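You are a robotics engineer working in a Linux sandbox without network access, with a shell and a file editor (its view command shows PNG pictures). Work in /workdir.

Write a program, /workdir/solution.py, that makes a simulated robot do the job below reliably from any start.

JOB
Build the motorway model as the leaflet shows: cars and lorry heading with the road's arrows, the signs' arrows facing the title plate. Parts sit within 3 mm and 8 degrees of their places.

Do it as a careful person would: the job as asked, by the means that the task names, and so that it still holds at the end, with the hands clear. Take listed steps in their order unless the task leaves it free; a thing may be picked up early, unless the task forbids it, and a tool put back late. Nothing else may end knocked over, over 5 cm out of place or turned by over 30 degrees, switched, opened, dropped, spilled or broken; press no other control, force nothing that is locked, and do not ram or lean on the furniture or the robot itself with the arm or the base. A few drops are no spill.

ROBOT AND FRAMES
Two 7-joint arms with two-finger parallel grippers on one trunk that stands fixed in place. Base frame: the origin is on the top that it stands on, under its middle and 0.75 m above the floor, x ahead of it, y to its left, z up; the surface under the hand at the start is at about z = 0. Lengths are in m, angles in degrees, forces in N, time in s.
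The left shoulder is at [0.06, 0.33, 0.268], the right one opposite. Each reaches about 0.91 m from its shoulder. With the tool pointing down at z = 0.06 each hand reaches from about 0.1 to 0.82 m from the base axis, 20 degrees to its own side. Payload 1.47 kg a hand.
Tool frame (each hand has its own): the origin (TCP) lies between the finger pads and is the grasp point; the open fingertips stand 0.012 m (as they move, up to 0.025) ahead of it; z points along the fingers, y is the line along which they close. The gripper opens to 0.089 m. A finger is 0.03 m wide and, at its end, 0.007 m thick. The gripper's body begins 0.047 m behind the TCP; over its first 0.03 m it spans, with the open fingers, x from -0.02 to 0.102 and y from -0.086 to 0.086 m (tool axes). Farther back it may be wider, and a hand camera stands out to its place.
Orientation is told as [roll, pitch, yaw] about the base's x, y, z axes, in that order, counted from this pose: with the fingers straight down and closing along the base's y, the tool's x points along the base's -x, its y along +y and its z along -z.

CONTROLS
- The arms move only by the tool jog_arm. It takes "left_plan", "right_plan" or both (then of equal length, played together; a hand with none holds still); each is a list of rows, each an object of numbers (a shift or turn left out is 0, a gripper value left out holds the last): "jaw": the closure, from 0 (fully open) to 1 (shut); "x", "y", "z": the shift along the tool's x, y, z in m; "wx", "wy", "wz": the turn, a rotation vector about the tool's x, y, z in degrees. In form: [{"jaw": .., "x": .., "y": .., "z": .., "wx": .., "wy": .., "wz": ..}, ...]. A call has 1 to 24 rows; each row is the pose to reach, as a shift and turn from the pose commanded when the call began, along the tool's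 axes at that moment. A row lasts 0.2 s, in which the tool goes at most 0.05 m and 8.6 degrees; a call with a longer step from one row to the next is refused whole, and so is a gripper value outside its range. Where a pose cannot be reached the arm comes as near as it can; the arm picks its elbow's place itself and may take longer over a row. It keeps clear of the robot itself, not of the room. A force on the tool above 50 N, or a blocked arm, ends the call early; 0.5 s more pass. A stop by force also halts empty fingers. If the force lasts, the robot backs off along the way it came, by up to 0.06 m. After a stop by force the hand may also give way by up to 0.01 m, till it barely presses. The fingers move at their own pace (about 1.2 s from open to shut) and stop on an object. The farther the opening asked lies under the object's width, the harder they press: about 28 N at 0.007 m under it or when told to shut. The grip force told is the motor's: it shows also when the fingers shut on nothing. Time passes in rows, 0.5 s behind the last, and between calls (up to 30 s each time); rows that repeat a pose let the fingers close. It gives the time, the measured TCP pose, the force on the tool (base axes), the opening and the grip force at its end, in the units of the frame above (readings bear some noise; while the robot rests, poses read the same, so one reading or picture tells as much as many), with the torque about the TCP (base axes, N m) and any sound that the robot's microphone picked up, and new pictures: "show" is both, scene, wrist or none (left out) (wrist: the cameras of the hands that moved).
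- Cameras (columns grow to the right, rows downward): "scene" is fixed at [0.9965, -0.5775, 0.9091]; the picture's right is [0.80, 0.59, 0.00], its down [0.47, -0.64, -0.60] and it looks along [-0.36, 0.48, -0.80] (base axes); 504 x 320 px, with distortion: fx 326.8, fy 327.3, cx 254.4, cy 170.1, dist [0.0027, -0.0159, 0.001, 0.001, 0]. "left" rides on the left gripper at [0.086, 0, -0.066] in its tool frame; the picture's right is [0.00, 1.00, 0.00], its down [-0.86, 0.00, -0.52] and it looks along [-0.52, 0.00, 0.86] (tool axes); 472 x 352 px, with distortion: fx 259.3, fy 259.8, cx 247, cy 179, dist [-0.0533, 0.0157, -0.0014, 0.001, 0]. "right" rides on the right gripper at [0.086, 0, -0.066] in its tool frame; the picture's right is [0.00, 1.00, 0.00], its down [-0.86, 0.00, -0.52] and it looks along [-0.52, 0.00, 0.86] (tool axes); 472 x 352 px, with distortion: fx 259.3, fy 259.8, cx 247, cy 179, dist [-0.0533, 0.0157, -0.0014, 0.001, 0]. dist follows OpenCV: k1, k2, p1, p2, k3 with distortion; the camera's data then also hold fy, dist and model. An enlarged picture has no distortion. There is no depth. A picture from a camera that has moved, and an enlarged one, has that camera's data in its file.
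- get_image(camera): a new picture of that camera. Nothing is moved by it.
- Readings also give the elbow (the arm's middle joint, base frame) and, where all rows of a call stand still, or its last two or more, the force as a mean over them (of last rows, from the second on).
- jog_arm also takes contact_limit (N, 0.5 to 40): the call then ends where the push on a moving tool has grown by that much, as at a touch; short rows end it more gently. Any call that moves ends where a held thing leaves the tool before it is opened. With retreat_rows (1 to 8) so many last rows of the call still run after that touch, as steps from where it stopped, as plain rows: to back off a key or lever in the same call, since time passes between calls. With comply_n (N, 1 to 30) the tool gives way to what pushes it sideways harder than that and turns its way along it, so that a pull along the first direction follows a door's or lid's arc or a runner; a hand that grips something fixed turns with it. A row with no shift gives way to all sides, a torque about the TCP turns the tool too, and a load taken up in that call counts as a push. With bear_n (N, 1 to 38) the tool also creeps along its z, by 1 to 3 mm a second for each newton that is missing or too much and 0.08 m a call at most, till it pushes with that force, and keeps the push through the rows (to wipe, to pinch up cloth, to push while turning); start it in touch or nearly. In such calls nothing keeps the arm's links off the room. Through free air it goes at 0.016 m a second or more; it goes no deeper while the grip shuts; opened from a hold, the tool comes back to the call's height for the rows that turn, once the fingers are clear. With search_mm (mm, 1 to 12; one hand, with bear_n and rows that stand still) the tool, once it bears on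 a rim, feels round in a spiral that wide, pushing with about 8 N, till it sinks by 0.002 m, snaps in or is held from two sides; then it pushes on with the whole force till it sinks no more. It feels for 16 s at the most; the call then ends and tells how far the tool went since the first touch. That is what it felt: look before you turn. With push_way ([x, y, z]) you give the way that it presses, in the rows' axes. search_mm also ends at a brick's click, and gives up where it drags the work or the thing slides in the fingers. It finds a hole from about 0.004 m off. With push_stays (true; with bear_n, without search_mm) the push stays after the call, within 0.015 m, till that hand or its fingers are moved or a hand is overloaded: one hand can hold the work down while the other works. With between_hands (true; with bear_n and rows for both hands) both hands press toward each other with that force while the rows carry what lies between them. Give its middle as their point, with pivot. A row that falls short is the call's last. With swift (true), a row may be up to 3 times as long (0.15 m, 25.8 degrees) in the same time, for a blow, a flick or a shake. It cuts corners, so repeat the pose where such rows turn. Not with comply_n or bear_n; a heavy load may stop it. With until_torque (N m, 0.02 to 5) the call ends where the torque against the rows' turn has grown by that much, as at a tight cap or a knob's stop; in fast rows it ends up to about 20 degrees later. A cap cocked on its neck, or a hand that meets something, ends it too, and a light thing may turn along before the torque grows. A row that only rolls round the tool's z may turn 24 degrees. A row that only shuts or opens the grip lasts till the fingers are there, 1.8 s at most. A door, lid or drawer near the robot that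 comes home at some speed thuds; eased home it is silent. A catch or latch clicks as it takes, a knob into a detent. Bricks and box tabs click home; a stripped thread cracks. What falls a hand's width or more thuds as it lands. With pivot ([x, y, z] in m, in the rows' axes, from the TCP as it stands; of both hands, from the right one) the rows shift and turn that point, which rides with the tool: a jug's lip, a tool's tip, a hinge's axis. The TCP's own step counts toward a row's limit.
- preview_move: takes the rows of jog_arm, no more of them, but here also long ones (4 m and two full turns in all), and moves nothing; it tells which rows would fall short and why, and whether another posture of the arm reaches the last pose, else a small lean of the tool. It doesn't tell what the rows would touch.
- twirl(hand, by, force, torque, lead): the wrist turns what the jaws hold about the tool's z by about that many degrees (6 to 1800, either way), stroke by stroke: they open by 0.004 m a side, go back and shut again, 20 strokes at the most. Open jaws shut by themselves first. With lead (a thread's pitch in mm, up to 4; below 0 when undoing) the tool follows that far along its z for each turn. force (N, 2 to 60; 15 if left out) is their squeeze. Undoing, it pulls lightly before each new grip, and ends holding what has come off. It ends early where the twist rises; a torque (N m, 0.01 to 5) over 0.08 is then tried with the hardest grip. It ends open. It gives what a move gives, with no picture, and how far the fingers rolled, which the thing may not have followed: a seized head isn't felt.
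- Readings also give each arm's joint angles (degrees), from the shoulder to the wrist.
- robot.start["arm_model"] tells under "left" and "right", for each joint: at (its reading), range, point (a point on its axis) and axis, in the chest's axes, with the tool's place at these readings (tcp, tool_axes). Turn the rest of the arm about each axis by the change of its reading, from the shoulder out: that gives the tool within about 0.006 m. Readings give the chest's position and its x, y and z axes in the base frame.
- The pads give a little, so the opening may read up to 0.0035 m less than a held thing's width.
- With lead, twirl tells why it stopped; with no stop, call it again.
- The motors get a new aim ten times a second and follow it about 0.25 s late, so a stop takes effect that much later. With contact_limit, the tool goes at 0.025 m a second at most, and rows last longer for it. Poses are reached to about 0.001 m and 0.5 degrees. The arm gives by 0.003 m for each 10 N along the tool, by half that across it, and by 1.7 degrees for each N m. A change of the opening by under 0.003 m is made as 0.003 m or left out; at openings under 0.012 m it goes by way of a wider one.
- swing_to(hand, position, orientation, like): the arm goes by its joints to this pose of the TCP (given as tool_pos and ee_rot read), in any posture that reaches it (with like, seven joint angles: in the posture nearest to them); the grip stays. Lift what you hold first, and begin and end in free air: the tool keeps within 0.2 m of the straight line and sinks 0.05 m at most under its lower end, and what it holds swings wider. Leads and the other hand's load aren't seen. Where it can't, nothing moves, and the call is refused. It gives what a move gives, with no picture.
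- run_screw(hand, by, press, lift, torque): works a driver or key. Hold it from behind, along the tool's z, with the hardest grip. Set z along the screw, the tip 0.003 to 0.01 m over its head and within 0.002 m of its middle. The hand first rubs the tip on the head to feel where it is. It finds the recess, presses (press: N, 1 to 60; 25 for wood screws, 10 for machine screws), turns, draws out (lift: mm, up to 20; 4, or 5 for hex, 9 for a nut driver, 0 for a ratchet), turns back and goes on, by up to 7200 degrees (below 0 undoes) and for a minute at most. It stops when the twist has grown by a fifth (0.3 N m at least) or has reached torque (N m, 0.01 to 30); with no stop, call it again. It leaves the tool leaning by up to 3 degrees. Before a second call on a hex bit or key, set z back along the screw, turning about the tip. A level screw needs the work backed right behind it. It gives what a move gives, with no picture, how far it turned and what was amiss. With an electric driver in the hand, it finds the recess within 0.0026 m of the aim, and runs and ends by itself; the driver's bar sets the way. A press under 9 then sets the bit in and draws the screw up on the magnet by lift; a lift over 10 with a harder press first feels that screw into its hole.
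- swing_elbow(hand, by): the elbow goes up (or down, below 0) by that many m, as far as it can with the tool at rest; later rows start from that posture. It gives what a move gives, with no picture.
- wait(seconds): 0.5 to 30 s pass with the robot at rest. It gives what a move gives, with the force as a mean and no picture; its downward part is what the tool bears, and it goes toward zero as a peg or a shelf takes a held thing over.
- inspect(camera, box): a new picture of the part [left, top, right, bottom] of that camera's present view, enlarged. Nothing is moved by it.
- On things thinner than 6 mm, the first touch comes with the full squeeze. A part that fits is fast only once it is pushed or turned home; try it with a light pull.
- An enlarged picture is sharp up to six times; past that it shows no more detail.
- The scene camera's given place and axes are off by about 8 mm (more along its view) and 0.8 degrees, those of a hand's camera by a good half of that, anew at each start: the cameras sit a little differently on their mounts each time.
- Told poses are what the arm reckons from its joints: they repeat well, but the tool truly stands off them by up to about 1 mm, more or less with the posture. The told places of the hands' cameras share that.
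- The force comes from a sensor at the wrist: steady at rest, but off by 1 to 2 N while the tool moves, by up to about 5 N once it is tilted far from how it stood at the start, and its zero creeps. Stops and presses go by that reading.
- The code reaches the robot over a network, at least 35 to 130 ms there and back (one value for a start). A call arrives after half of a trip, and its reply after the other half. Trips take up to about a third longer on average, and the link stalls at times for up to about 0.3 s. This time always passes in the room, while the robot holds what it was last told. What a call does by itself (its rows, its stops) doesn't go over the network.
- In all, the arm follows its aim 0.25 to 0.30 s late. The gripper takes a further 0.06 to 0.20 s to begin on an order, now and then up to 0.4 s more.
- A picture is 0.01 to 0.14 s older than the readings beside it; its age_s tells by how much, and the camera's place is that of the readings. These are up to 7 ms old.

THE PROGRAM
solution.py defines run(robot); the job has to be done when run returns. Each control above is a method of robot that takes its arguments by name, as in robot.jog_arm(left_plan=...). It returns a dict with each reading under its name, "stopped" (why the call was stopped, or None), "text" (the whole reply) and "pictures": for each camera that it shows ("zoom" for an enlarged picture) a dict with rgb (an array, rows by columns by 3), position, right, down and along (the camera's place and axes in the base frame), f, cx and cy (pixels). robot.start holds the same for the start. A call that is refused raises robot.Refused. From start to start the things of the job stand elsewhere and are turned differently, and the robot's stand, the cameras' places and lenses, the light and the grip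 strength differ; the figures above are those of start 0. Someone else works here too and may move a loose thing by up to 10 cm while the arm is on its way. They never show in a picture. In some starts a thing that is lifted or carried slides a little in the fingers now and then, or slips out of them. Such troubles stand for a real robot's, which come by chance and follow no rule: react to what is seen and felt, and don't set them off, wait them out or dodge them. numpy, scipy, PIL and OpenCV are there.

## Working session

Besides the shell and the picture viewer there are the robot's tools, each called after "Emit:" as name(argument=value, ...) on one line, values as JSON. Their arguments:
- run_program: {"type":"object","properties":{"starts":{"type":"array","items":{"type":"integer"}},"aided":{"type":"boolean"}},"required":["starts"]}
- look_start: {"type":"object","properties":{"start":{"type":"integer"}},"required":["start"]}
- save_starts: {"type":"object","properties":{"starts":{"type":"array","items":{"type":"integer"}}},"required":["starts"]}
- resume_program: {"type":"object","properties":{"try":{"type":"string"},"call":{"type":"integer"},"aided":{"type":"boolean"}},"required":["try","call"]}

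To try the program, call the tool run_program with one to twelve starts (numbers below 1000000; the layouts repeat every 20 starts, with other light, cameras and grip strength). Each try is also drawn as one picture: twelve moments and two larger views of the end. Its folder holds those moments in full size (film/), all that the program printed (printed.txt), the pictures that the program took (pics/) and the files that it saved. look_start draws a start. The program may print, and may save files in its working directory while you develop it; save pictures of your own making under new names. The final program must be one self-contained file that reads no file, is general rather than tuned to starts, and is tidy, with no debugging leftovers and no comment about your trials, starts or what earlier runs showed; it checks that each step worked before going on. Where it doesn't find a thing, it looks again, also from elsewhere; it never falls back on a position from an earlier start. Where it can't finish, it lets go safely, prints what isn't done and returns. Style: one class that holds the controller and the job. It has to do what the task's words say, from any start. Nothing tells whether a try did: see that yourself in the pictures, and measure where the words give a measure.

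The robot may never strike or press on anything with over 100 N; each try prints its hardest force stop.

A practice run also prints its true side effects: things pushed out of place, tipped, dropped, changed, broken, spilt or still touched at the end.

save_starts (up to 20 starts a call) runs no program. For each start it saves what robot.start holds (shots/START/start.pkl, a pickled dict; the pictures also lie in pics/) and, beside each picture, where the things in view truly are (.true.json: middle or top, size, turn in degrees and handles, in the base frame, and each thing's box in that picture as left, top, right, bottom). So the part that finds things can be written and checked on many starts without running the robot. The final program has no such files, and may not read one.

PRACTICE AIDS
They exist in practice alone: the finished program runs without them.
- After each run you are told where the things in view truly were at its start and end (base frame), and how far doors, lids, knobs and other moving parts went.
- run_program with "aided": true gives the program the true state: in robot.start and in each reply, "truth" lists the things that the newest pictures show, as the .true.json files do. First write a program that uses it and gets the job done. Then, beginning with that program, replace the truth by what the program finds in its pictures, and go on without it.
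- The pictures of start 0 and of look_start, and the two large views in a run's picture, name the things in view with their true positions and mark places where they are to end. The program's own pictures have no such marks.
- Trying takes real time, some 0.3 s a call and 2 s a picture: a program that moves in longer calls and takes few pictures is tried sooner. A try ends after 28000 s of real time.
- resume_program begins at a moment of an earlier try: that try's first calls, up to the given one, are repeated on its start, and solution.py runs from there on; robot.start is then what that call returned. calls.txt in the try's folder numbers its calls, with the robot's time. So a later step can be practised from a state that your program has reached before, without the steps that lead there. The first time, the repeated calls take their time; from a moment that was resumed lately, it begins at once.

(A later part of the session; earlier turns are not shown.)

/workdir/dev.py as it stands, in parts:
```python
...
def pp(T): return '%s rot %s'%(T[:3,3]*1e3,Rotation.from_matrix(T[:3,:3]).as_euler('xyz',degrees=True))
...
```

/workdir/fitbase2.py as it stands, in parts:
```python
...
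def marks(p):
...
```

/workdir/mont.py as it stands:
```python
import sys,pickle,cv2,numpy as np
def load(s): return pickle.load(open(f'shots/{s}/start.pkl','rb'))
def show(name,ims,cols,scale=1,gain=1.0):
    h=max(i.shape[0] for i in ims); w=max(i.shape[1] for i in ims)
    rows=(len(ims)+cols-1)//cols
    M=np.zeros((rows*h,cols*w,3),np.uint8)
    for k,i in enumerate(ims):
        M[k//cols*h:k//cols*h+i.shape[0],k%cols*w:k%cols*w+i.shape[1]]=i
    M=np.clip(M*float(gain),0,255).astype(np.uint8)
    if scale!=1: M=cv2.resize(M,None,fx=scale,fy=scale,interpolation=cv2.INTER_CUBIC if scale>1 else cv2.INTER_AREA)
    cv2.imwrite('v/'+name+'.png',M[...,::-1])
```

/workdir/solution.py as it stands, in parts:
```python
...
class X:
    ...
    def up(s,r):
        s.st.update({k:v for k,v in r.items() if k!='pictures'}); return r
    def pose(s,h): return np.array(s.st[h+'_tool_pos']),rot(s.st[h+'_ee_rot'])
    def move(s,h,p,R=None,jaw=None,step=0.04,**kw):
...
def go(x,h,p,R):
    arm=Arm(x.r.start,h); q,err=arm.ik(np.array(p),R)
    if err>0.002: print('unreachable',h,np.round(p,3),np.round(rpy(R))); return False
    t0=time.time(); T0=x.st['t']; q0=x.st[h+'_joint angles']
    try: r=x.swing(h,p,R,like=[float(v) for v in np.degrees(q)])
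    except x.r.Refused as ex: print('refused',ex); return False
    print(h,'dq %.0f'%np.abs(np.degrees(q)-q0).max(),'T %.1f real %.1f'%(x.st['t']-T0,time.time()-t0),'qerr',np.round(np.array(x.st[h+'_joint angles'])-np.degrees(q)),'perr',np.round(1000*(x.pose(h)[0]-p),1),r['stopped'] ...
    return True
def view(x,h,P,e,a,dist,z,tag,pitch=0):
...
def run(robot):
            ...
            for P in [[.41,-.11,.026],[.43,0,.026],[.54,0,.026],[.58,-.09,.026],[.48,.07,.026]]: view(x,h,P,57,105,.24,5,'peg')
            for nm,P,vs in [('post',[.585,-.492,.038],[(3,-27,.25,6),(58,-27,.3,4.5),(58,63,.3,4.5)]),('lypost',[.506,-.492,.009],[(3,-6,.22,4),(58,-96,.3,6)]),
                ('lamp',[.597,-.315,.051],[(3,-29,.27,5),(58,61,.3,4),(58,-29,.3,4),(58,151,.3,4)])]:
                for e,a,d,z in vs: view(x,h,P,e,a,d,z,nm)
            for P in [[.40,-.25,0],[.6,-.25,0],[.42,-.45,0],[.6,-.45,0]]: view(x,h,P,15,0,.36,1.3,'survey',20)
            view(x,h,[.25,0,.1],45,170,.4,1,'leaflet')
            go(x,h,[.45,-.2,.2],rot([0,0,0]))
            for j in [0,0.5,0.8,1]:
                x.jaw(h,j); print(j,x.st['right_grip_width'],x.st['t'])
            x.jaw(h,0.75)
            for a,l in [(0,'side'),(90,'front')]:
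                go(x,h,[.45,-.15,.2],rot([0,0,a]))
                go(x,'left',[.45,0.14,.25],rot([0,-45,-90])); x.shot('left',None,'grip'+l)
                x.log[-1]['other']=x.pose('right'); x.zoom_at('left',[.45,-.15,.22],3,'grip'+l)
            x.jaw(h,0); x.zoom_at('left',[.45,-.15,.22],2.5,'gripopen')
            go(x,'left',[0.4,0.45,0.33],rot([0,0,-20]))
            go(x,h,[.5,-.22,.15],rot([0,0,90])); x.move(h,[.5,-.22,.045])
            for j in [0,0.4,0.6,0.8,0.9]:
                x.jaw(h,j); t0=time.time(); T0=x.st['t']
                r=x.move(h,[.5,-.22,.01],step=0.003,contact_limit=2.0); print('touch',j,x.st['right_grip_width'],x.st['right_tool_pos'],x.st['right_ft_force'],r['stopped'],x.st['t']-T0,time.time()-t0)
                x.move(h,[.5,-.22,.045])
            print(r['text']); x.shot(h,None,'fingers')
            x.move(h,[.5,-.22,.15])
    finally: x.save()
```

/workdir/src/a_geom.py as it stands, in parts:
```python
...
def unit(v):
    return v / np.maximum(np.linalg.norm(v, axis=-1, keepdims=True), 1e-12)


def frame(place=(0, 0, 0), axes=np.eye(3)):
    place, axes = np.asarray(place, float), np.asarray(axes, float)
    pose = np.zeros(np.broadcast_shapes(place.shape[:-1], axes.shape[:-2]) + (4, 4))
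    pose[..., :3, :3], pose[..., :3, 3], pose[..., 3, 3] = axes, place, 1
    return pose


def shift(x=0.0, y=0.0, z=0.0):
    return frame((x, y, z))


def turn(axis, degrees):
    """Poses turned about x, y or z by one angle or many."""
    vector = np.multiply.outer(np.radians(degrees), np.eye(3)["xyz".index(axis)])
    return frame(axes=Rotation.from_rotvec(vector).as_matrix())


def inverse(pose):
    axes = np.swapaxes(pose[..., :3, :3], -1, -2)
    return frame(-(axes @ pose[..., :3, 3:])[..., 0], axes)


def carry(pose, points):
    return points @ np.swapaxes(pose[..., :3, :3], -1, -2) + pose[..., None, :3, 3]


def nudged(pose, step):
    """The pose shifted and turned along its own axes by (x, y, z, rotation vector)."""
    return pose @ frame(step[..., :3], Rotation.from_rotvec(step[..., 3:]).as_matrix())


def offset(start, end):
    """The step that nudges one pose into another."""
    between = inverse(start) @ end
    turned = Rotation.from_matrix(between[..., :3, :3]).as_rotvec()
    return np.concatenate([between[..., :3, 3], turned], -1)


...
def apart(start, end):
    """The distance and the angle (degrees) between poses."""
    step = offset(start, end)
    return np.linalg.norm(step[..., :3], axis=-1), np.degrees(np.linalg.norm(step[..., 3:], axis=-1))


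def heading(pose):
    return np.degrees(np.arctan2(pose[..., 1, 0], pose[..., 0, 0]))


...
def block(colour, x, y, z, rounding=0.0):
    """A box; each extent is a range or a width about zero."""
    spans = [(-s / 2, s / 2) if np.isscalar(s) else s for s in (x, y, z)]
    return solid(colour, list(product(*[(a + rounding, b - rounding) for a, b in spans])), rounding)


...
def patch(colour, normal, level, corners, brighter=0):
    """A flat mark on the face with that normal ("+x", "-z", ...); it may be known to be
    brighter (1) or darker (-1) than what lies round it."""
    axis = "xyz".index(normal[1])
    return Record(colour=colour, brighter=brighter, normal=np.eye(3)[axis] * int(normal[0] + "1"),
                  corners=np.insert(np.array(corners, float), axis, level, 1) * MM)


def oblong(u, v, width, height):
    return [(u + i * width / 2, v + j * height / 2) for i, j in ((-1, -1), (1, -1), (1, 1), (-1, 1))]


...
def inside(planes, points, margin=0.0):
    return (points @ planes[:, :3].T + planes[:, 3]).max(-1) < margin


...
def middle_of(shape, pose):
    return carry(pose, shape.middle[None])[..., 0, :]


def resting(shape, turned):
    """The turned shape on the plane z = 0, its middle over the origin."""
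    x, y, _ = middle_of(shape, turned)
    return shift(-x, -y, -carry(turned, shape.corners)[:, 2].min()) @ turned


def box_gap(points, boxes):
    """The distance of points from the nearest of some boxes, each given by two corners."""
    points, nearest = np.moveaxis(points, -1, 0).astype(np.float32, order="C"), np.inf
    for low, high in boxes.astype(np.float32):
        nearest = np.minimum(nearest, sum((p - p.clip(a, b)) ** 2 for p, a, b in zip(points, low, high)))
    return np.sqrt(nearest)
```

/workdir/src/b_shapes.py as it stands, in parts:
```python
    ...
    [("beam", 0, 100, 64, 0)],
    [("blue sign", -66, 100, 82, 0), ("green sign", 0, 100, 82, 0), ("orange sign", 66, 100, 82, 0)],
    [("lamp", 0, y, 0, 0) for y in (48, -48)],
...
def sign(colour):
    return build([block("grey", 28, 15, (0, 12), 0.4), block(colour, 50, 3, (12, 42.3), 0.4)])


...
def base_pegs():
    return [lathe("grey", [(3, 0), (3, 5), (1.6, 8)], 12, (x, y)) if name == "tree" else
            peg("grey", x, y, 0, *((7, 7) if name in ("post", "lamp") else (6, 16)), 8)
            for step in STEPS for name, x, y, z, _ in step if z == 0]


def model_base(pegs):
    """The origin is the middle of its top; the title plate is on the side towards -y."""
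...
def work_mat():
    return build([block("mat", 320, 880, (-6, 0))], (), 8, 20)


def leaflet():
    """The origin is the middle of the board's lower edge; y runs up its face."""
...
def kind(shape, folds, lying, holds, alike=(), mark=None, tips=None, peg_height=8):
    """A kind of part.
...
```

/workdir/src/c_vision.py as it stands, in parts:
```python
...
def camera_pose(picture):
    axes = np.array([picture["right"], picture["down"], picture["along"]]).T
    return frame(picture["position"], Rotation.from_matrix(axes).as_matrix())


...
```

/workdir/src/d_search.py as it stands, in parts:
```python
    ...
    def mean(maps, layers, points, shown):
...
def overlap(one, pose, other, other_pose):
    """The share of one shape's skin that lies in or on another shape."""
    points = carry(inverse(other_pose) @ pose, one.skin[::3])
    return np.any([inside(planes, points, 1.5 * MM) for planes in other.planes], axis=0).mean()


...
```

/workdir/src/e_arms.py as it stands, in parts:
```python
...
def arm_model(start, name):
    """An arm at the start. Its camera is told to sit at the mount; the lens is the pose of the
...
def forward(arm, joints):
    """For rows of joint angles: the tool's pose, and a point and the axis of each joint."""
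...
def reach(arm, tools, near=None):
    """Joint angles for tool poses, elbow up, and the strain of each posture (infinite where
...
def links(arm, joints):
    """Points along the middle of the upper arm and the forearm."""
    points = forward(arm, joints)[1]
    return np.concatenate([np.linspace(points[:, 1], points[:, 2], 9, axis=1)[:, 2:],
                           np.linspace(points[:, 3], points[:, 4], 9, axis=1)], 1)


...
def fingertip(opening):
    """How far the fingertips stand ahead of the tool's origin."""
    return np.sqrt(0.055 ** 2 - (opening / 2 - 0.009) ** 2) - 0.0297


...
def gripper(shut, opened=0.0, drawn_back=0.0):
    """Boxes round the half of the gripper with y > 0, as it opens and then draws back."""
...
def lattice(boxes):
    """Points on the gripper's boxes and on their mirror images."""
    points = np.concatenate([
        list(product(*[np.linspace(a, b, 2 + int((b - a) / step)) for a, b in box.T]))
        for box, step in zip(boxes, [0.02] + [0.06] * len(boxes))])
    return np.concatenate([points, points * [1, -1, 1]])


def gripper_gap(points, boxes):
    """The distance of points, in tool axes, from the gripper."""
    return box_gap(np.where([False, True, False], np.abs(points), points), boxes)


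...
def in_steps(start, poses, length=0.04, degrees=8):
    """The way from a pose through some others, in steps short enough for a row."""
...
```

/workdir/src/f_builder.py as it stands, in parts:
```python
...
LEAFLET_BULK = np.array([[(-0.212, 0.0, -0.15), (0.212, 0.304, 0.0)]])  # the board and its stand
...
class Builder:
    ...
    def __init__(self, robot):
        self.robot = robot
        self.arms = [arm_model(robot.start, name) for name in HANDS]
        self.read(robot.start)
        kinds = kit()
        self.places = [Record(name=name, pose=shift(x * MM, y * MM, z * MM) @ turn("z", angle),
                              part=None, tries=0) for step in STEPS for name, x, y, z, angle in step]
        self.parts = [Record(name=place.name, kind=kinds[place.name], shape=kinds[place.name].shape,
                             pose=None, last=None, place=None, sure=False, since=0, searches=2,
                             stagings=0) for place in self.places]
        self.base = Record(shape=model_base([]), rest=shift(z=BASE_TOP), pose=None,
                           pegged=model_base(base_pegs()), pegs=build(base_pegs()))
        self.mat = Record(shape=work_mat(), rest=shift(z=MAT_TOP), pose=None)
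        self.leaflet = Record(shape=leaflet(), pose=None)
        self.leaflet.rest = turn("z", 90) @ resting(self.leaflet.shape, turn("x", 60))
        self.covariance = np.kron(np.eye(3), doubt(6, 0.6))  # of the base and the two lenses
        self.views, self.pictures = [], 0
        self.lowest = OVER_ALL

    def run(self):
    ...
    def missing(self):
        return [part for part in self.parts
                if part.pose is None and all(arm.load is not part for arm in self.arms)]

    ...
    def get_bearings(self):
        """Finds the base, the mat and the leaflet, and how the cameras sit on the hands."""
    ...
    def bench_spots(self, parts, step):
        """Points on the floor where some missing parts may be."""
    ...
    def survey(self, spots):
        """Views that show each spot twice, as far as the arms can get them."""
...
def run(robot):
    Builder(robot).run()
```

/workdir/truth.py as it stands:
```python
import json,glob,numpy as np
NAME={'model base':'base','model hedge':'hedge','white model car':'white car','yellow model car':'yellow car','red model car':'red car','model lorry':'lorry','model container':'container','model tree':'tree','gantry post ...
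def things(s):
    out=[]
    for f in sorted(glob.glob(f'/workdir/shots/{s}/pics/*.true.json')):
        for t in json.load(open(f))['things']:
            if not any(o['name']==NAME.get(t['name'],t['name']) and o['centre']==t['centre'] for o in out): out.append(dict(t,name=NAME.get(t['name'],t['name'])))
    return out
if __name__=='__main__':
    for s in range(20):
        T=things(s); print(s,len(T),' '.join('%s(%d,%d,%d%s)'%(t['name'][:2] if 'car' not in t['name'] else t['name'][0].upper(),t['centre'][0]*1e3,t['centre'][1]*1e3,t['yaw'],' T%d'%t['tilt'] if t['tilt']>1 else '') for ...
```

```bash
cd /workdir
cat > fake.py <<'E'
from dev import *
import dev
from truth import things
from mont import load
import copy
COL={k:np.array(v[0],float) for k,v in PAINTS.items()}; COL['mat']=np.array([105.,88,68]); COL['table']=np.array([165.,175,188]); COL['white']=np.array([175.,185,190])
_build=dev.build
def keep(solids,marks=(),*a,**k):
    r=_build(solids,marks,*a,**k); r.solids=list(solids); r.marks=list(marks); return r
dev.build=keep
DIRS=unit(np.array([d for d in product((-1,0,1),repeat=3) if any(d)],float))
def faces(shape):
    if not hasattr(shape,'faces'):
        shape.faces=[]
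        for b in shape.solids:
            P=b.corners if b.rounding==0 else (b.corners[:,None]+b.rounding*DIRS).reshape(-1,3)
            h=ConvexHull(P); shape.faces.append((P[h.simplices],h.equations[:,:3],b.colour))
    return shape.faces
def render(items,cam,f,c,size,rng):
    S=2; im=np.zeros((size[1]*S,size[0]*S,3),np.uint8)+110; back=inverse(cam); L=unit(np.array([.3,.4,1]))
    def poly(P,col):
        if (P[:,2]<.01).all(): return
        if (P[:,2]<.01).any():
            Q=[]
            for a,b in zip(P,np.roll(P,-1,0)):
                if a[2]>=.01: Q.append(a)
                if (a[2]>=.01)!=(b[2]>=.01): Q.append(a+(b-a)*(.01-a[2])/(b[2]-a[2]))
            P=np.array(Q)
        u=(P[:,:2]/P[:,2:]*f+c+.5)*S-.5
        if (u.max(0)<0).any() or (u.min(0)>np.array(size)*S).any(): return
        cen=u.mean(0); u=u-.35*np.sign(u-cen)*(np.abs(u-cen)>.5)
        cv2.fillPoly(im,[np.round(np.clip(u,-1e5,1e5)*16).astype(np.int32)],[float(x) for x in col],cv2.LINE_8,4)
    todo=[]
    for shape,pose,layer in items:
        T=back@pose; d0=np.linalg.norm(middle_of(shape,T))
        for k,(tri,n,col) in enumerate(faces(shape)):
            lay=layer if layer>=9 or k==0 else 9
            todo.append((lay,-np.linalg.norm(carry(T,tri.reshape(-1,3).mean(0)[None])) if lay==9 and layer<9 else -d0,carry(pose,tri.reshape(-1,3))[:,2].mean(),len(todo),shape,T,pose,k))
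    for lay,_,_,_,shape,T,pose,k in sorted(todo,key=lambda t:t[:4]):
        tri,n,col=shape.faces[k]; P=carry(T,tri.reshape(-1,3)).reshape(-1,3,3); nn=n@T[:3,:3].T
        sh=.72+.38*(n@pose[:3,:3].T@L)
        for j in np.flatnonzero((nn*P[:,0]).sum(1)<0): poly(P[j],COL[col]*sh[j])
        for m in shape.marks:
            if not inside(shape.planes[k],m.corners.mean(0)[None],.6*MM)[0]: continue
            C=m.corners
            if len(C)==2: a=np.cross(unit(C[1]-C[0]),m.normal)*.9*MM; C=np.array([C[0]+a,C[1]+a,C[1]-a,C[0]-a])
            Q=carry(T,C)
            if (T[:3,:3]@m.normal)@Q[0]<0: poly(Q,COL[m.colour]*(.72+.38*(pose[:3,:3]@m.normal@L))*(1.3 if m.colour=='grey' else 1))
    im=cv2.resize(im,size,interpolation=cv2.INTER_AREA).astype(np.float32)
    return np.clip(cv2.GaussianBlur(im,(0,0),.5)+rng.normal(0,1.5,im.shape),0,255).astype(np.uint8)
class Refused(Exception): pass
class Fake:
    Refused=Refused
    def __init__(s,k,trouble=0,seed=0):
        s.rng=rng=np.random.default_rng(k+100*seed); s.trouble=trouble; st=load(k); s.K=dev.kit(); s.t=0; s.npic=0; s.ncall=0; s.events=[]
        T=things(k); B=[t for t in T if t['name']=='base'][0]
        sy=-.3 if k in(4,8,14,15,17,18) else {6:-.05,7:.05,13:-.05,19:-.05}.get(k,0); sx=-.05*(k==19)
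        s.base=shift(*B['centre'][:2],.022)@turn('z',B['yaw']); s.mat=shift(.522+sx,sy,.006)
        s.sh=dict(base=dev.model_base(dev.base_pegs()),mat=dev.work_mat(),leaf=dev.leaflet(),table=keep([block('table',900,2400,(-30,0))],(),50,100),pegs=keep(dev.base_pegs()))
        s.leaf=shift(.22+sx+rng.uniform(-.03,.03),sy+rng.uniform(-.08,.0),0)@turn('z',90+rng.uniform(-8,8))@resting(s.sh['leaf'],turn('x',60)); s.table=shift(.27+sx,0,0)
        s.rack=np.array([[(.05+sx,-.75+sy,0),(.275+sx,-.45+sy,.28)],[(.48+sx,-.74+sy,0),(.62+sx,-.6+sy,.04)]])
        s.parts=[]
        for t in T:
            if t['name'] not in s.K: continue
            kd=s.K[t['name']]; c=np.array(t['centre'])
            R=turn('z',t['yaw'])@(kd.rests[1] if t['tilt']>60 else np.eye(4))
            if 1<t['tilt']<60:
                d=c[:2]-s.mat[:2,3]; ax=np.argmax(np.abs(d)-[.16,.44]); R=turn('yx'[ax],t['tilt']*np.sign(d[ax])*(1,-1)[ax])@R
            P=frame(c-middle_of(kd.shape,R))@R
            if not 1<t['tilt']<60: P[2,3]+=s.floor(c[None])[0]-carry(P,kd.shape.corners)[:,2].min()
            s.parts.append(Record(name=t['name'],kind=kd,shape=kd.shape,pose=P,home=None))
        for n in ['beam','blue sign','green sign','orange sign']+['lamp']*(2-sum(p.name=='lamp' for p in s.parts)):
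            kd=s.K[n]
            while True:
                c=np.array([rng.uniform(.39,.47 if n=='beam' else .66)+sx,rng.uniform(-.42,-.17)+sy,.006]); P=frame(c)@turn('z',rng.uniform(0,360))
                if s.free(kd.shape,P,.025): break
            s.parts.append(Record(name=n,kind=kd,shape=kd.shape,pose=P,home=None))
        for n,kd in s.K.items():
            if 'sign' in n: kd.shape.marks.append(patch('white','-y',-1.5,oblong(0,27,4,18)))
            elif kd.mark or 'car' in n: kd.shape.marks.append(patch('dark','-z',0,oblong(0,0,6.7,16.7)))
        s.places=[Record(name=n,pose=shift(x*MM,y*MM,z*MM)@turn('z',a)) for step in STEPS for n,x,y,z,a in step]
        s.arms={h:arm_model(st,h) for h in HANDS}
        for a in s.arms.values():
            a.q=a.zero.copy(); a.pose=a.tool.copy(); a.w=.089; a.lens=nudged(np.eye(4),np.r_[rng.normal(0,.003,3),rng.normal(0,.005,3)]); a.load=None
        s.st=st; s.start=dict(st,**s.reply(None)); s.start['pictures']=dict(st['pictures'],scene=s.pic('scene'))
    def free(s,shape,P,gap,but=None):
        c=carry(P,shape.cloud)
        return all(box_gap(carry(inverse(q),c),b).min()>gap for q,b in [(p.pose,p.shape.box) for p in s.parts if p is not but]+[(s.base,s.sh['base'].box),(s.leaf,LEAFLET_BULK),(np.eye(4),s.rack)])
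    def floor(s,P):
        h=np.zeros(len(P))
        for T,half,z in((s.mat,(.16,.44),.006),(s.base,(.13,.13),.022)): h[(np.abs(carry(inverse(T),P)[:,:2])<half).all(1)]=z
        return h
    def reply(s,stopped):
        r=dict(stopped=stopped,t=s.t,text='',pictures={}); s.ncall+=1
        for h,a in s.arms.items():
            r.update({h+'_tool_pos':a.pose[:3,3].round(4).tolist(),h+'_ee_rot':Rotation.from_matrix((a.pose@DOWN)[:3,:3]).as_euler('xyz',degrees=True).round(1).tolist(),h+'_joint angles':np.degrees(a.q).round(1).tolist(),h+'_grip_width':a.w,h+'_ft_force':[0,0,0],h+'_moment':[0,0,0],h+'_gripper_force':0})
        return r
    def pic(s,h,box=None):
        p=s.st['pictures'][h]; size=p['rgb'].shape[1::-1]; f=p['f']; c=np.array([p['cx'],p['cy']]); s.npic+=1
        if box: z=size[0]/(box[2]-box[0]); f*=z; c=(c-box[:2])*z
        told=camera_pose(p) if h=='scene' else s.arms[h].pose@s.arms[h].mount
        cam=told@(s.arms[h].lens if h!='scene' else nudged(np.eye(4),np.array([.005,-.005,.008,.008,-.008,.004])))
        it=[(s.sh['table'],s.table,0),(s.sh['mat'],s.mat,1),(s.sh['base'],s.base,2),(s.sh['leaf'],s.leaf,3)]+[(q.shape,q.pose,9) for q in s.parts]
        if h!='scene':
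            w=s.arms[h].w/MM; tip=fingertip(w*MM)/MM
            it.append((keep([block('dark',30,sorted((k*w/2,k*(w/2+8))),(tip-50,tip)) for k in(1,-1)],(),30,50),s.arms[h].pose,10))
        return dict(rgb=render(it,cam,f,c,size,s.rng),f=f,cx=c[0],cy=c[1],position=told[:3,3],right=told[:3,0],down=told[:3,1],along=told[:3,2])
    def get_image(s,camera): return dict(s.reply(None),pictures={camera:s.pic(camera)})
    def inspect(s,camera,box): return dict(s.reply(None),pictures={'zoom':s.pic(camera,box)})
    def wait(s,seconds): s.t+=seconds; return s.reply(None)
    def note(s,txt):
        if txt not in s.events[-3:]: s.events.append(txt); print('   !!',txt)
    def seat_of(s,p):
        for pl in s.places:
            if pl.name!=p.name: continue
            for G in s.base@pl.pose@p.kind.turns:
                o=offset(G,p.pose)
                if np.linalg.norm(o[:2])<.012 and o[2]<.02 and np.linalg.norm(o[3:])<.3:
                    e=np.linalg.norm((carry(p.pose,p.shape.box[0]*[.9,.9,0])-carry(G,p.shape.box[0]*[.9,.9,0]))[:,:2],axis=1).max() if p.name=='beam' else np.linalg.norm(o[:2])
                    return G,o[2],e,pl
        return None
    def step(s,a,q,pose,guard):
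        a.q,a.pose=q,pose
        if a.load: a.load.pose=pose@a.held
        B=gripper(a.w); back=inverse(pose); pts=carry(pose,lattice(B))
        for p in s.parts:
            if p is not a.load and np.linalg.norm(p.pose[:3,3]-pose[:3,3])<.35:
                if gripper_gap(carry(back@p.pose,p.shape.cloud),B).min()==0: s.note('gripper hits '+p.name)
                if a.load and not s.seat_of(a.load) and overlap(a.load.shape,a.load.pose,p.shape,p.pose)>0: s.note('load hits '+p.name)
        if (pts[:,2]<s.floor(pts)).any(): s.note('gripper hits floor')
        if box_gap(carry(inverse(s.leaf),pts),LEAFLET_BULK).min()==0 or box_gap(carry(inverse(s.leaf),links(a,q[None])[0]),LEAFLET_BULK).min()<.04: s.note('hits leaflet')
        if box_gap(pts,s.rack).min()==0: s.note('hits rack/cloth')
        if a.load and guard:
            st=s.seat_of(a.load); c=carry(a.load.pose,a.load.shape.corners)
            if st: return st[1]<(.004 if st[2]<.0016 else a.load.kind.peg_height)
            return (c[:,2]<s.floor(c)).any()
    def settle(s,p,rest=None):
        if rest is None:
            R=[r@t for r in p.kind.rests for t in p.kind.turns]+([r@t for r in p.kind.rests for t in p.kind.alike] if p.kind.mark else [])
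            rest=max(R,key=lambda r:r[2,:3]@p.pose[2,:3]); up=Rotation.align_vectors([UP],[p.pose[:3,:3]@rest[2,:3]])[0].as_matrix(); rest=frame(axes=up@p.pose[:3,:3])
        m=middle_of(p.shape,p.pose); p.pose=shift(m[0],m[1],s.floor(m[None])[0])@resting(p.shape,rest)
    def disturb(s,a):
        r=s.rng
        if s.trouble and a.load and r.random()<.05*s.trouble:
            d=shift(r.normal(0,.003),0,abs(r.normal(0,.003)))@turn('y',r.normal(0,6)); a.held=d@a.held; a.load.pose=a.pose@a.held; print('   ~~ slide',pp(d))
        if s.trouble and a.load and r.random()<.03*s.trouble:
            p=a.load; a.load=None; a.w=0; P=p.pose
            while True:
                p.pose=shift(*r.normal(0,.06,2))@P; s.settle(p,turn('z',r.uniform(0,360))@p.kind.rests[r.integers(len(p.kind.rests))])
                if s.free(p.shape,p.pose,.005,p) and p.pose[0,3]<.7: break
            print('   ~~ dropped',p.name,pp(p.pose)); return 'the held thing left the tool'
        L=[p for p in s.parts if p.home is None and all(p is not b.load for b in s.arms.values())]
        if s.trouble and L and not a.load and r.random()<.04*s.trouble:
            p=min(L,key=lambda p:np.linalg.norm(p.pose[:2,3]-a.pose[:2,3])); P=p.pose
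            for _ in range(50):
                p.pose=shift(*r.uniform(-.07,.07,2))@P; s.settle(p)
                if s.free(p.shape,p.pose,.015,p) and p.pose[0,3]<.7: print('   ~~ moved',p.name,pp(p.pose)); break
            else: p.pose=P
    def swing_to(s,hand,position,orientation,like):
        a=s.arms[hand]; T=frame(position,Rotation.from_euler('xyz',orientation,degrees=True).as_matrix())@DOWN
        q,c=reach(a,T[None],np.radians(like)); 
        if not np.isfinite(c[0]): raise Refused('no')
        n=int(np.abs(q[0]-a.q).max()/.08)+2; s.t+=.8+np.degrees(np.abs(q[0]-a.q).max())/50; Q=np.linspace(a.q,q[0],n)
        for qq,P in zip(Q,forward(a,Q)[0]): s.step(a,qq,P,False)
        a.pose=T; return s.reply(s.disturb(a))
    def jog_arm(s,left_plan=None,right_plan=None,contact_limit=None,bear_n=None,search_mm=None,push_way=None,**kw):
        a=s.arms['left' if left_plan else 'right']; rows=left_plan or right_plan; assert 1<=len(rows)<=24; T0=a.pose; s.t+=.5+.2*len(rows); prev=T0
        if bear_n:
            st=s.seat_of(a.load) if a.load else None
            if st and st[2]<(.0016 if not search_mm else .005):
                if search_mm: print('   search needed, off by %.1f'%(st[2]*1e3)); s.t+=5
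                s.errs=getattr(s,'errs',[])+[st[2]*1e3]
                a.pose=shift(*(st[0][:3,3]-a.load.pose[:3,3]))@a.pose; a.load.pose=st[0]; a.held=inverse(a.pose)@st[0]; a.load.home=st[3]
            else: s.note('press missed')
            return s.reply(None)
        for r in rows:
            T=nudged(T0,np.array([r.get(k,0) for k in('x','y','z','wx','wy','wz')])*np.repeat([1,np.pi/180],3)); d,an=apart(prev,T); assert d<=.05 and an<=8.6,(d,an)
            if contact_limit: s.t+=max(d/.025-.2,0)
            if d+an>1e-6:
                S=in_steps(prev,[T],.001 if contact_limit and a.load else .01); Q,c=reach(a,S,a.q)
                if not np.isfinite(c).all(): s.note('jog falls short'); return s.reply(None)
                for q,P in zip(Q,S):
                    if s.step(a,q,P,contact_limit): return s.reply('touch')
                if a.load: a.load.home=None
            prev=T
            if 'jaw' in r:
                w=.089*(1-r['jaw']); s.t+=1
                if w>a.w and a.load:
                    if a.load.home is None: s.settle(a.load)
                    a.load=None
                if w<a.w:
                    for p in s.parts:
                        c=carry(inverse(a.pose)@p.pose,p.shape.skin); c=c[(np.abs(c[:,0])<.015)&(np.abs(c[:,1])<a.w/2)&(c[:,2]<fingertip(a.w))&(c[:,2]>-.03)]
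                        if len(c) and r['jaw']==1:
                            Ra=(inverse(a.pose)@p.pose)[:3,:3]; y=Ra[:,np.argmax(np.abs(Ra[1]))]; y=y*np.sign(y[1])
                            fix=frame(axes=Rotation.align_vectors([[0,1,0]],[y])[0].as_matrix()) if p.name!='tree' else np.eye(4); fix=frame(c.mean(0))@fix@frame(-c.mean(0)); c=carry(fix,c)
                            a.held=shift(y=-(c[:,1].max()+c[:,1].min())/2)@fix@inverse(a.pose)@p.pose; w=np.ptp(c[:,1])-.001; a.load=p; p.pose=a.pose@a.held; break
                a.w=max(w,0)
        return s.reply(None)
if __name__=='__main__':
    tr=float(sys.argv[2]) if len(sys.argv)>2 else 0; seed=int(sys.argv[3]) if len(sys.argv)>3 else 0
    for k in map(int,sys.argv[1].split(',')):
        r=Fake(k,tr,seed); t=time.time(); exec(open('/workdir/tail.py').read().split('#--run')[0],dev.__dict__)
        b=dev.Logged(r); b.run()
        print('== layout',k,'home',sum(p.home is not None for p in r.parts),'robot t %.0f cpu %.0f pics %d calls %d'%(r.t,time.time()-t,r.npic,r.ncall),r.events,'errs',np.round(getattr(r,'errs',[]),1))
E
cat > tail.py <<'E'


import time, pickle, os
def _pp(T): return '(%.1f %.1f %.1f | %.1f %.1f %.1f)'%(*(T[:3,3]*1e3),*Rotation.from_matrix(T[:3,:3]).as_euler('xyz',degrees=True))
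def _st(o): return '(%.1f %.1f %.1f | %.1f %.1f %.1f)'%(*(o[:3]*1e3),*np.degrees(o[3:]))
_best=best_fit; _last=[]
def best_fit(*a,**k):
    r=_best(*a,**k); _last.append(r); del _last[:-40]; return r
class Logged(Builder):
    save=False
    def read(s,reply):
        s.t=reply['t']; s.reply=reply; return super().read(reply)
    def calibrate(s,view,found):
        super().calibrate(view,found); print(' cal',view.arm.name,'sup %.2f'%found.support,_pp(s.base.pose),_pp(view.arm.lens))
    def find_leaflet(s):
        super().find_leaflet(); print(' leaf %.2f'%_last[-1].score,_pp(s.leaflet.pose),'mat',_pp(s.mat.pose))
    def find(s,parts,views):
        t=time.time(); super().find(parts,views)
        print(' find %d views %.0fs:'%(len(views),time.time()-t),', '.join(p.name+(' -' if p.pose is None else ' %d,%d,%d/%d'%(*(middle_of(p.shape,p.pose)[:2]*1e3),heading(p.pose),np.degrees(np.arccos(min(p.pose[2,2],1))))) for p in parts))
    def identify(s,part):
        n=s.pictures; super().identify(part); print(' ident',part.name,s.pictures-n,'looks',_pp(part.pose))
    def plan(s,place):
        t=time.time(); m=super().plan(place); tilt=lambda T:np.degrees(np.arccos(min(-T[2,2],1)))
        print('t%d p%d plan %s %s cost %.1f w%d tilt %d>%d %s %.1fs'%(s.t,s.pictures,m.part.name,m.arm.name,m.cost,m.width*1e3,tilt(m.part.pose@m.grip) if m.part.pose is not None else -1,tilt(m.goal@m.grip),'' if m.place else 'STAGE '+_pp(m.goal),time.time()-t)); return m
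    def recheck(s,part,view):
        P=part.pose
        try: super().recheck(part,view)
        finally: print(' recheck %.2f'%_last[-1].score,'-' if part.pose is None else _st(offset(P,part.pose)))
    def check_load(s,arm,view):
        H=arm.held
        try: super().check_load(arm,view)
        finally: print(' load w%.1f firm %.2f slid %.2f'%(arm.opening*1e3,_last[-2].score,_last[-1].score),_st(offset(H,arm.held)))
    def check_base(s,view):
        B=s.base.pose
        try: return super().check_base(view)
        finally: print(' base sup %.2f'%_last[-1].support,_st(offset(B,_last[-1].pose)))
    def check_seat(s,part,place,goal,view):
        try: super().check_seat(part,place,goal,view)
        finally: print(' seat %.2f'%_last[-1].score,_st(offset(goal,_last[-1].pose)))
#--run
E
timeout 550 python3 fake.py 0
```

```text
 leaf 0.65 (301.1 -65.9 2.0 | 60.0 0.0 82.7) mat (536.8 -11.8 6.0 | 0.0 0.0 -0.1)
 cal right sup 0.91 (501.4 0.2 22.0 | -0.0 -0.0 89.8) (-0.0 0.9 -0.7 | 0.5 0.2 0.3)
 cal right sup 0.91 (502.1 -0.0 22.0 | 0.0 -0.0 89.8) (-0.7 0.9 -0.6 | 0.5 0.2 0.3)
 cal right sup 0.84 (502.0 -0.0 22.0 | 0.0 -0.0 90.0) (-1.5 1.0 -0.6 | 0.5 0.4 0.1)
 cal right sup 0.91 (502.1 0.0 22.0 | 0.0 0.0 90.0) (-1.4 1.0 -0.6 | 0.5 0.4 0.1)
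 cal left sup 0.85 (502.1 0.0 22.0 | 0.0 0.0 90.1) (2.0 -3.7 -1.8 | -0.1 -0.3 0.4)
 cal left sup 0.91 (502.1 0.0 22.0 | 0.0 0.0 90.0) (1.9 -3.8 -1.8 | -0.2 -0.3 0.5)
 cal left sup 0.90 (502.1 0.0 22.0 | 0.0 0.0 90.0) (2.0 -3.6 -1.8 | -0.1 -0.3 0.5)
 cal left sup 0.84 (502.1 0.0 22.0 | 0.0 0.0 90.0) (2.0 -3.6 -1.8 | -0.1 -0.3 0.5)
 find 27 views 193s: hedge 303,236,167/0, hedge 439,329,9/0, hedge 384,233,88/90, white car 609,180,-167/0, yellow car 587,327,29/0, red car 704,67,-8/89, lorry 458,511,43/0, container 708,288,159/90, tree 623,242,10/0, tree 514,334,-8/0, tree 625,566,-177/78, post 546,-510,73/0, post 540,-291,19/0, beam 438,-237,15/0, blue sign 642,-216,0/0, green sign 470,-314,10/0, orange sign 480,-382,-17/0, lamp 596,-389,169/0, lamp 597,-314,151/0
 recheck 0.80 (-0.1 0.0 0.2 | 0.0 -0.1 -0.2)
 recheck 0.85 (0.1 0.1 0.0 | -0.0 0.0 -0.1)
 recheck 0.85 (-0.1 -0.1 -0.0 | -0.0 -0.0 0.0)
 ident hedge 3 looks (304.0 236.0 0.1 | -0.0 -0.0 167.8)
 recheck 0.90 (0.0 0.1 0.1 | -0.0 -0.1 -0.0)
 recheck 0.86 (0.1 -0.1 -0.0 | 0.0 0.0 0.0)
 ident hedge 2 looks (439.0 329.0 6.1 | 0.0 0.1 10.0)
 recheck 0.89 (-0.5 0.2 -0.7 | 0.6 -1.7 0.9)
 recheck 0.88 (-0.1 -0.2 1.5 | -1.1 -1.8 -0.4)
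 ident hedge 2 looks (384.0 233.0 6.1 | -0.0 -0.0 -176.3)
t112 p35 plan hedge left cost 1.1 w16 tilt 0>0  0.6s
 recheck 0.90 (-0.1 -0.2 -0.1 | 0.1 0.0 0.3)
 load w15.0 firm 0.53 slid 0.60 (-0.0 1.7 1.4 | 1.1 -0.0 -0.0)
 base sup 0.93 (0.1 0.1 -0.1 | -0.0 -0.0 0.0)
   search needed, off by 1.6
The hedge is in place.
 seat 0.63 (-0.0 0.2 0.2 | 0.1 -0.0 -0.4)
t143 p38 plan hedge left cost 1.1 w16 tilt 0>0  0.3s
 recheck 0.89 (-0.1 0.0 -0.1 | -0.0 -0.1 0.1)
 load w15.0 firm 0.47 slid 0.61 (-0.3 -4.2 1.2 | 11.8 -0.1 -0.2)
 base sup 0.91 (-0.0 -0.0 -0.0 | -0.0 0.0 0.0)
Setback: the hedge has slid too far in the fingers
Setback: no way to bring a hedge
Setback: no way to bring a hedge
Setback: no way to bring a hedge
Setback: no way to bring a hedge
Setback: no way to bring a hedge
Setback: no way to bring a hedge
Setback: no way to bring a hedge
Setback: no way to bring a hedge
Setback: no way to bring a hedge
Setback: no way to bring a hedge
Setback: no way to bring a hedge
Giving up: the hedge does not get to its placeTraceback (most recent call last):
  File "/workdir/fake.py", line 204, in <module>
    b=dev.Logged(r); b.run()
                     ~~~~~^^
  File "/workdir/src/f_builder.py", line 51, in run
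    self.finish()
    ~~~~~~~~~~~^^
  File "/workdir/src/f_builder.py", line 86, in finish
    if arm and not self.attempt(lambda: self.deliver(self.plan_rest([arm], arm.load))):
                   ~~~~~~~~~~~~^^^^^^^^^^^^^^^^^^^^^^^^^^^^^^^^^^^^^^^^^^^^^^^^^^^^^^^
  File "/workdir/src/f_builder.py", line 55, in attempt
    step(*arguments)
    ~~~~^^^^^^^^^^^^
  File "/workdir/src/f_builder.py", line 86, in <lambda>
    if arm and not self.attempt(lambda: self.deliver(self.plan_rest([arm], arm.load))):
                                        ~~~~~~~~~~~~^^^^^^^^^^^^^^^^^^^^^^^^^^^^^^^^^
  File "/workdir/src/f_builder.py", line 711, in deliver
    arm, part, goal = move.arm, move.part, move.goal
                                ^^^^^^^^^
AttributeError: 'types.SimpleNamespace' object has no attribute 'part'
```

```bash
cd /workdir; python3 - <<'E'
s=open('fake.py').read()
s=s.replace("[(q.shape,q.pose,9) for q in s.parts]","[(q.shape,q.pose,11 if h!='scene' and q is s.arms[h].load else 9) for q in s.parts]")
open('fake.py','w').write(s)
E
cat > t3.py <<'E'
from fake import *
import cProfile,pstats
r=Fake(0); exec(open('/workdir/tail.py').read().split('#--run')[0],dev.__dict__)
b=dev.Logged(r); b.get_bearings(); V=b.survey(b.bench_spots(b.missing(),.03))
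show('a',[v.rgb.astype(np.uint8) for v in b.views],7,.55,1.2)
cProfile.run('b.find(b.missing(),b.views)','/tmp/prof'); pstats.Stats('/tmp/prof').sort_stats('cumtime').print_stats(18)
E
python3 t3.py | cut -c1-150 | tail -30
```

```text
 cal left sup 0.84 (502.1 0.0 22.0 | 0.0 0.0 90.0) (2.0 -3.6 -1.8 | -0.1 -0.3 0.5)
 find 27 views 233s: hedge 303,236,167/0, hedge 439,329,9/0, hedge 384,233,87/90, white car 609,179,-167/0, yellow car 587,327,29/0, red car 704,67,-7
Sat Dec 26 20:40:14 2026    /tmp/prof

         24770908 function calls (24764275 primitive calls) in 233.375 seconds

   Ordered by: cumulative time
   List reduced from 277 to 18 due to restriction <18>

   ncalls  tottime  percall  cumtime  percall filename:lineno(function)
        1    0.000    0.000  233.388  233.388 {built-in method builtins.exec}
        1    0.000    0.000  233.388  233.388 <string>:1(<module>)
        1    0.001    0.001  233.388  233.388 <string>:17(find)
        1    0.005    0.005  233.387  233.387 /workdir/src/f_builder.py:465(find)
       37    0.929    0.025  209.743    5.669 /workdir/src/d_search.py:150(propose)
    35380    6.898    0.000  198.358    0.006 /workdir/src/d_search.py:106(match_tile)
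    70760   77.056    0.001  112.988    0.002 /workdir/src/d_search.py:114(mean)
    39720   18.906    0.000   53.104    0.001 /workdir/src/c_vision.py:42(facing_edges)
   741566   33.136    0.000   33.136    0.000 {method 'reduce' of 'numpy.ufunc' objects}
   228346    0.234    0.000   18.809    0.000 {method 'sum' of 'numpy.ndarray' objects}
   130264    4.275    0.000   18.327    0.000 /workdir/src/a_geom.py:25(unit)
   707108   17.636    0.000   17.636    0.000 {method 'astype' of 'numpy.ndarray' objects}
   163117    0.935    0.000   12.758    0.000 /workdir/src/d_search.py:72(sees)
      151    0.004    0.000   12.074    0.080 /workdir/src/f_builder.py:497(refine)
      201    0.002    0.000   12.047    0.060 <string>:7(best_fit)
      201    0.005    0.000   12.046    0.060 /workdir/src/d_search.py:168(best_fit)
```

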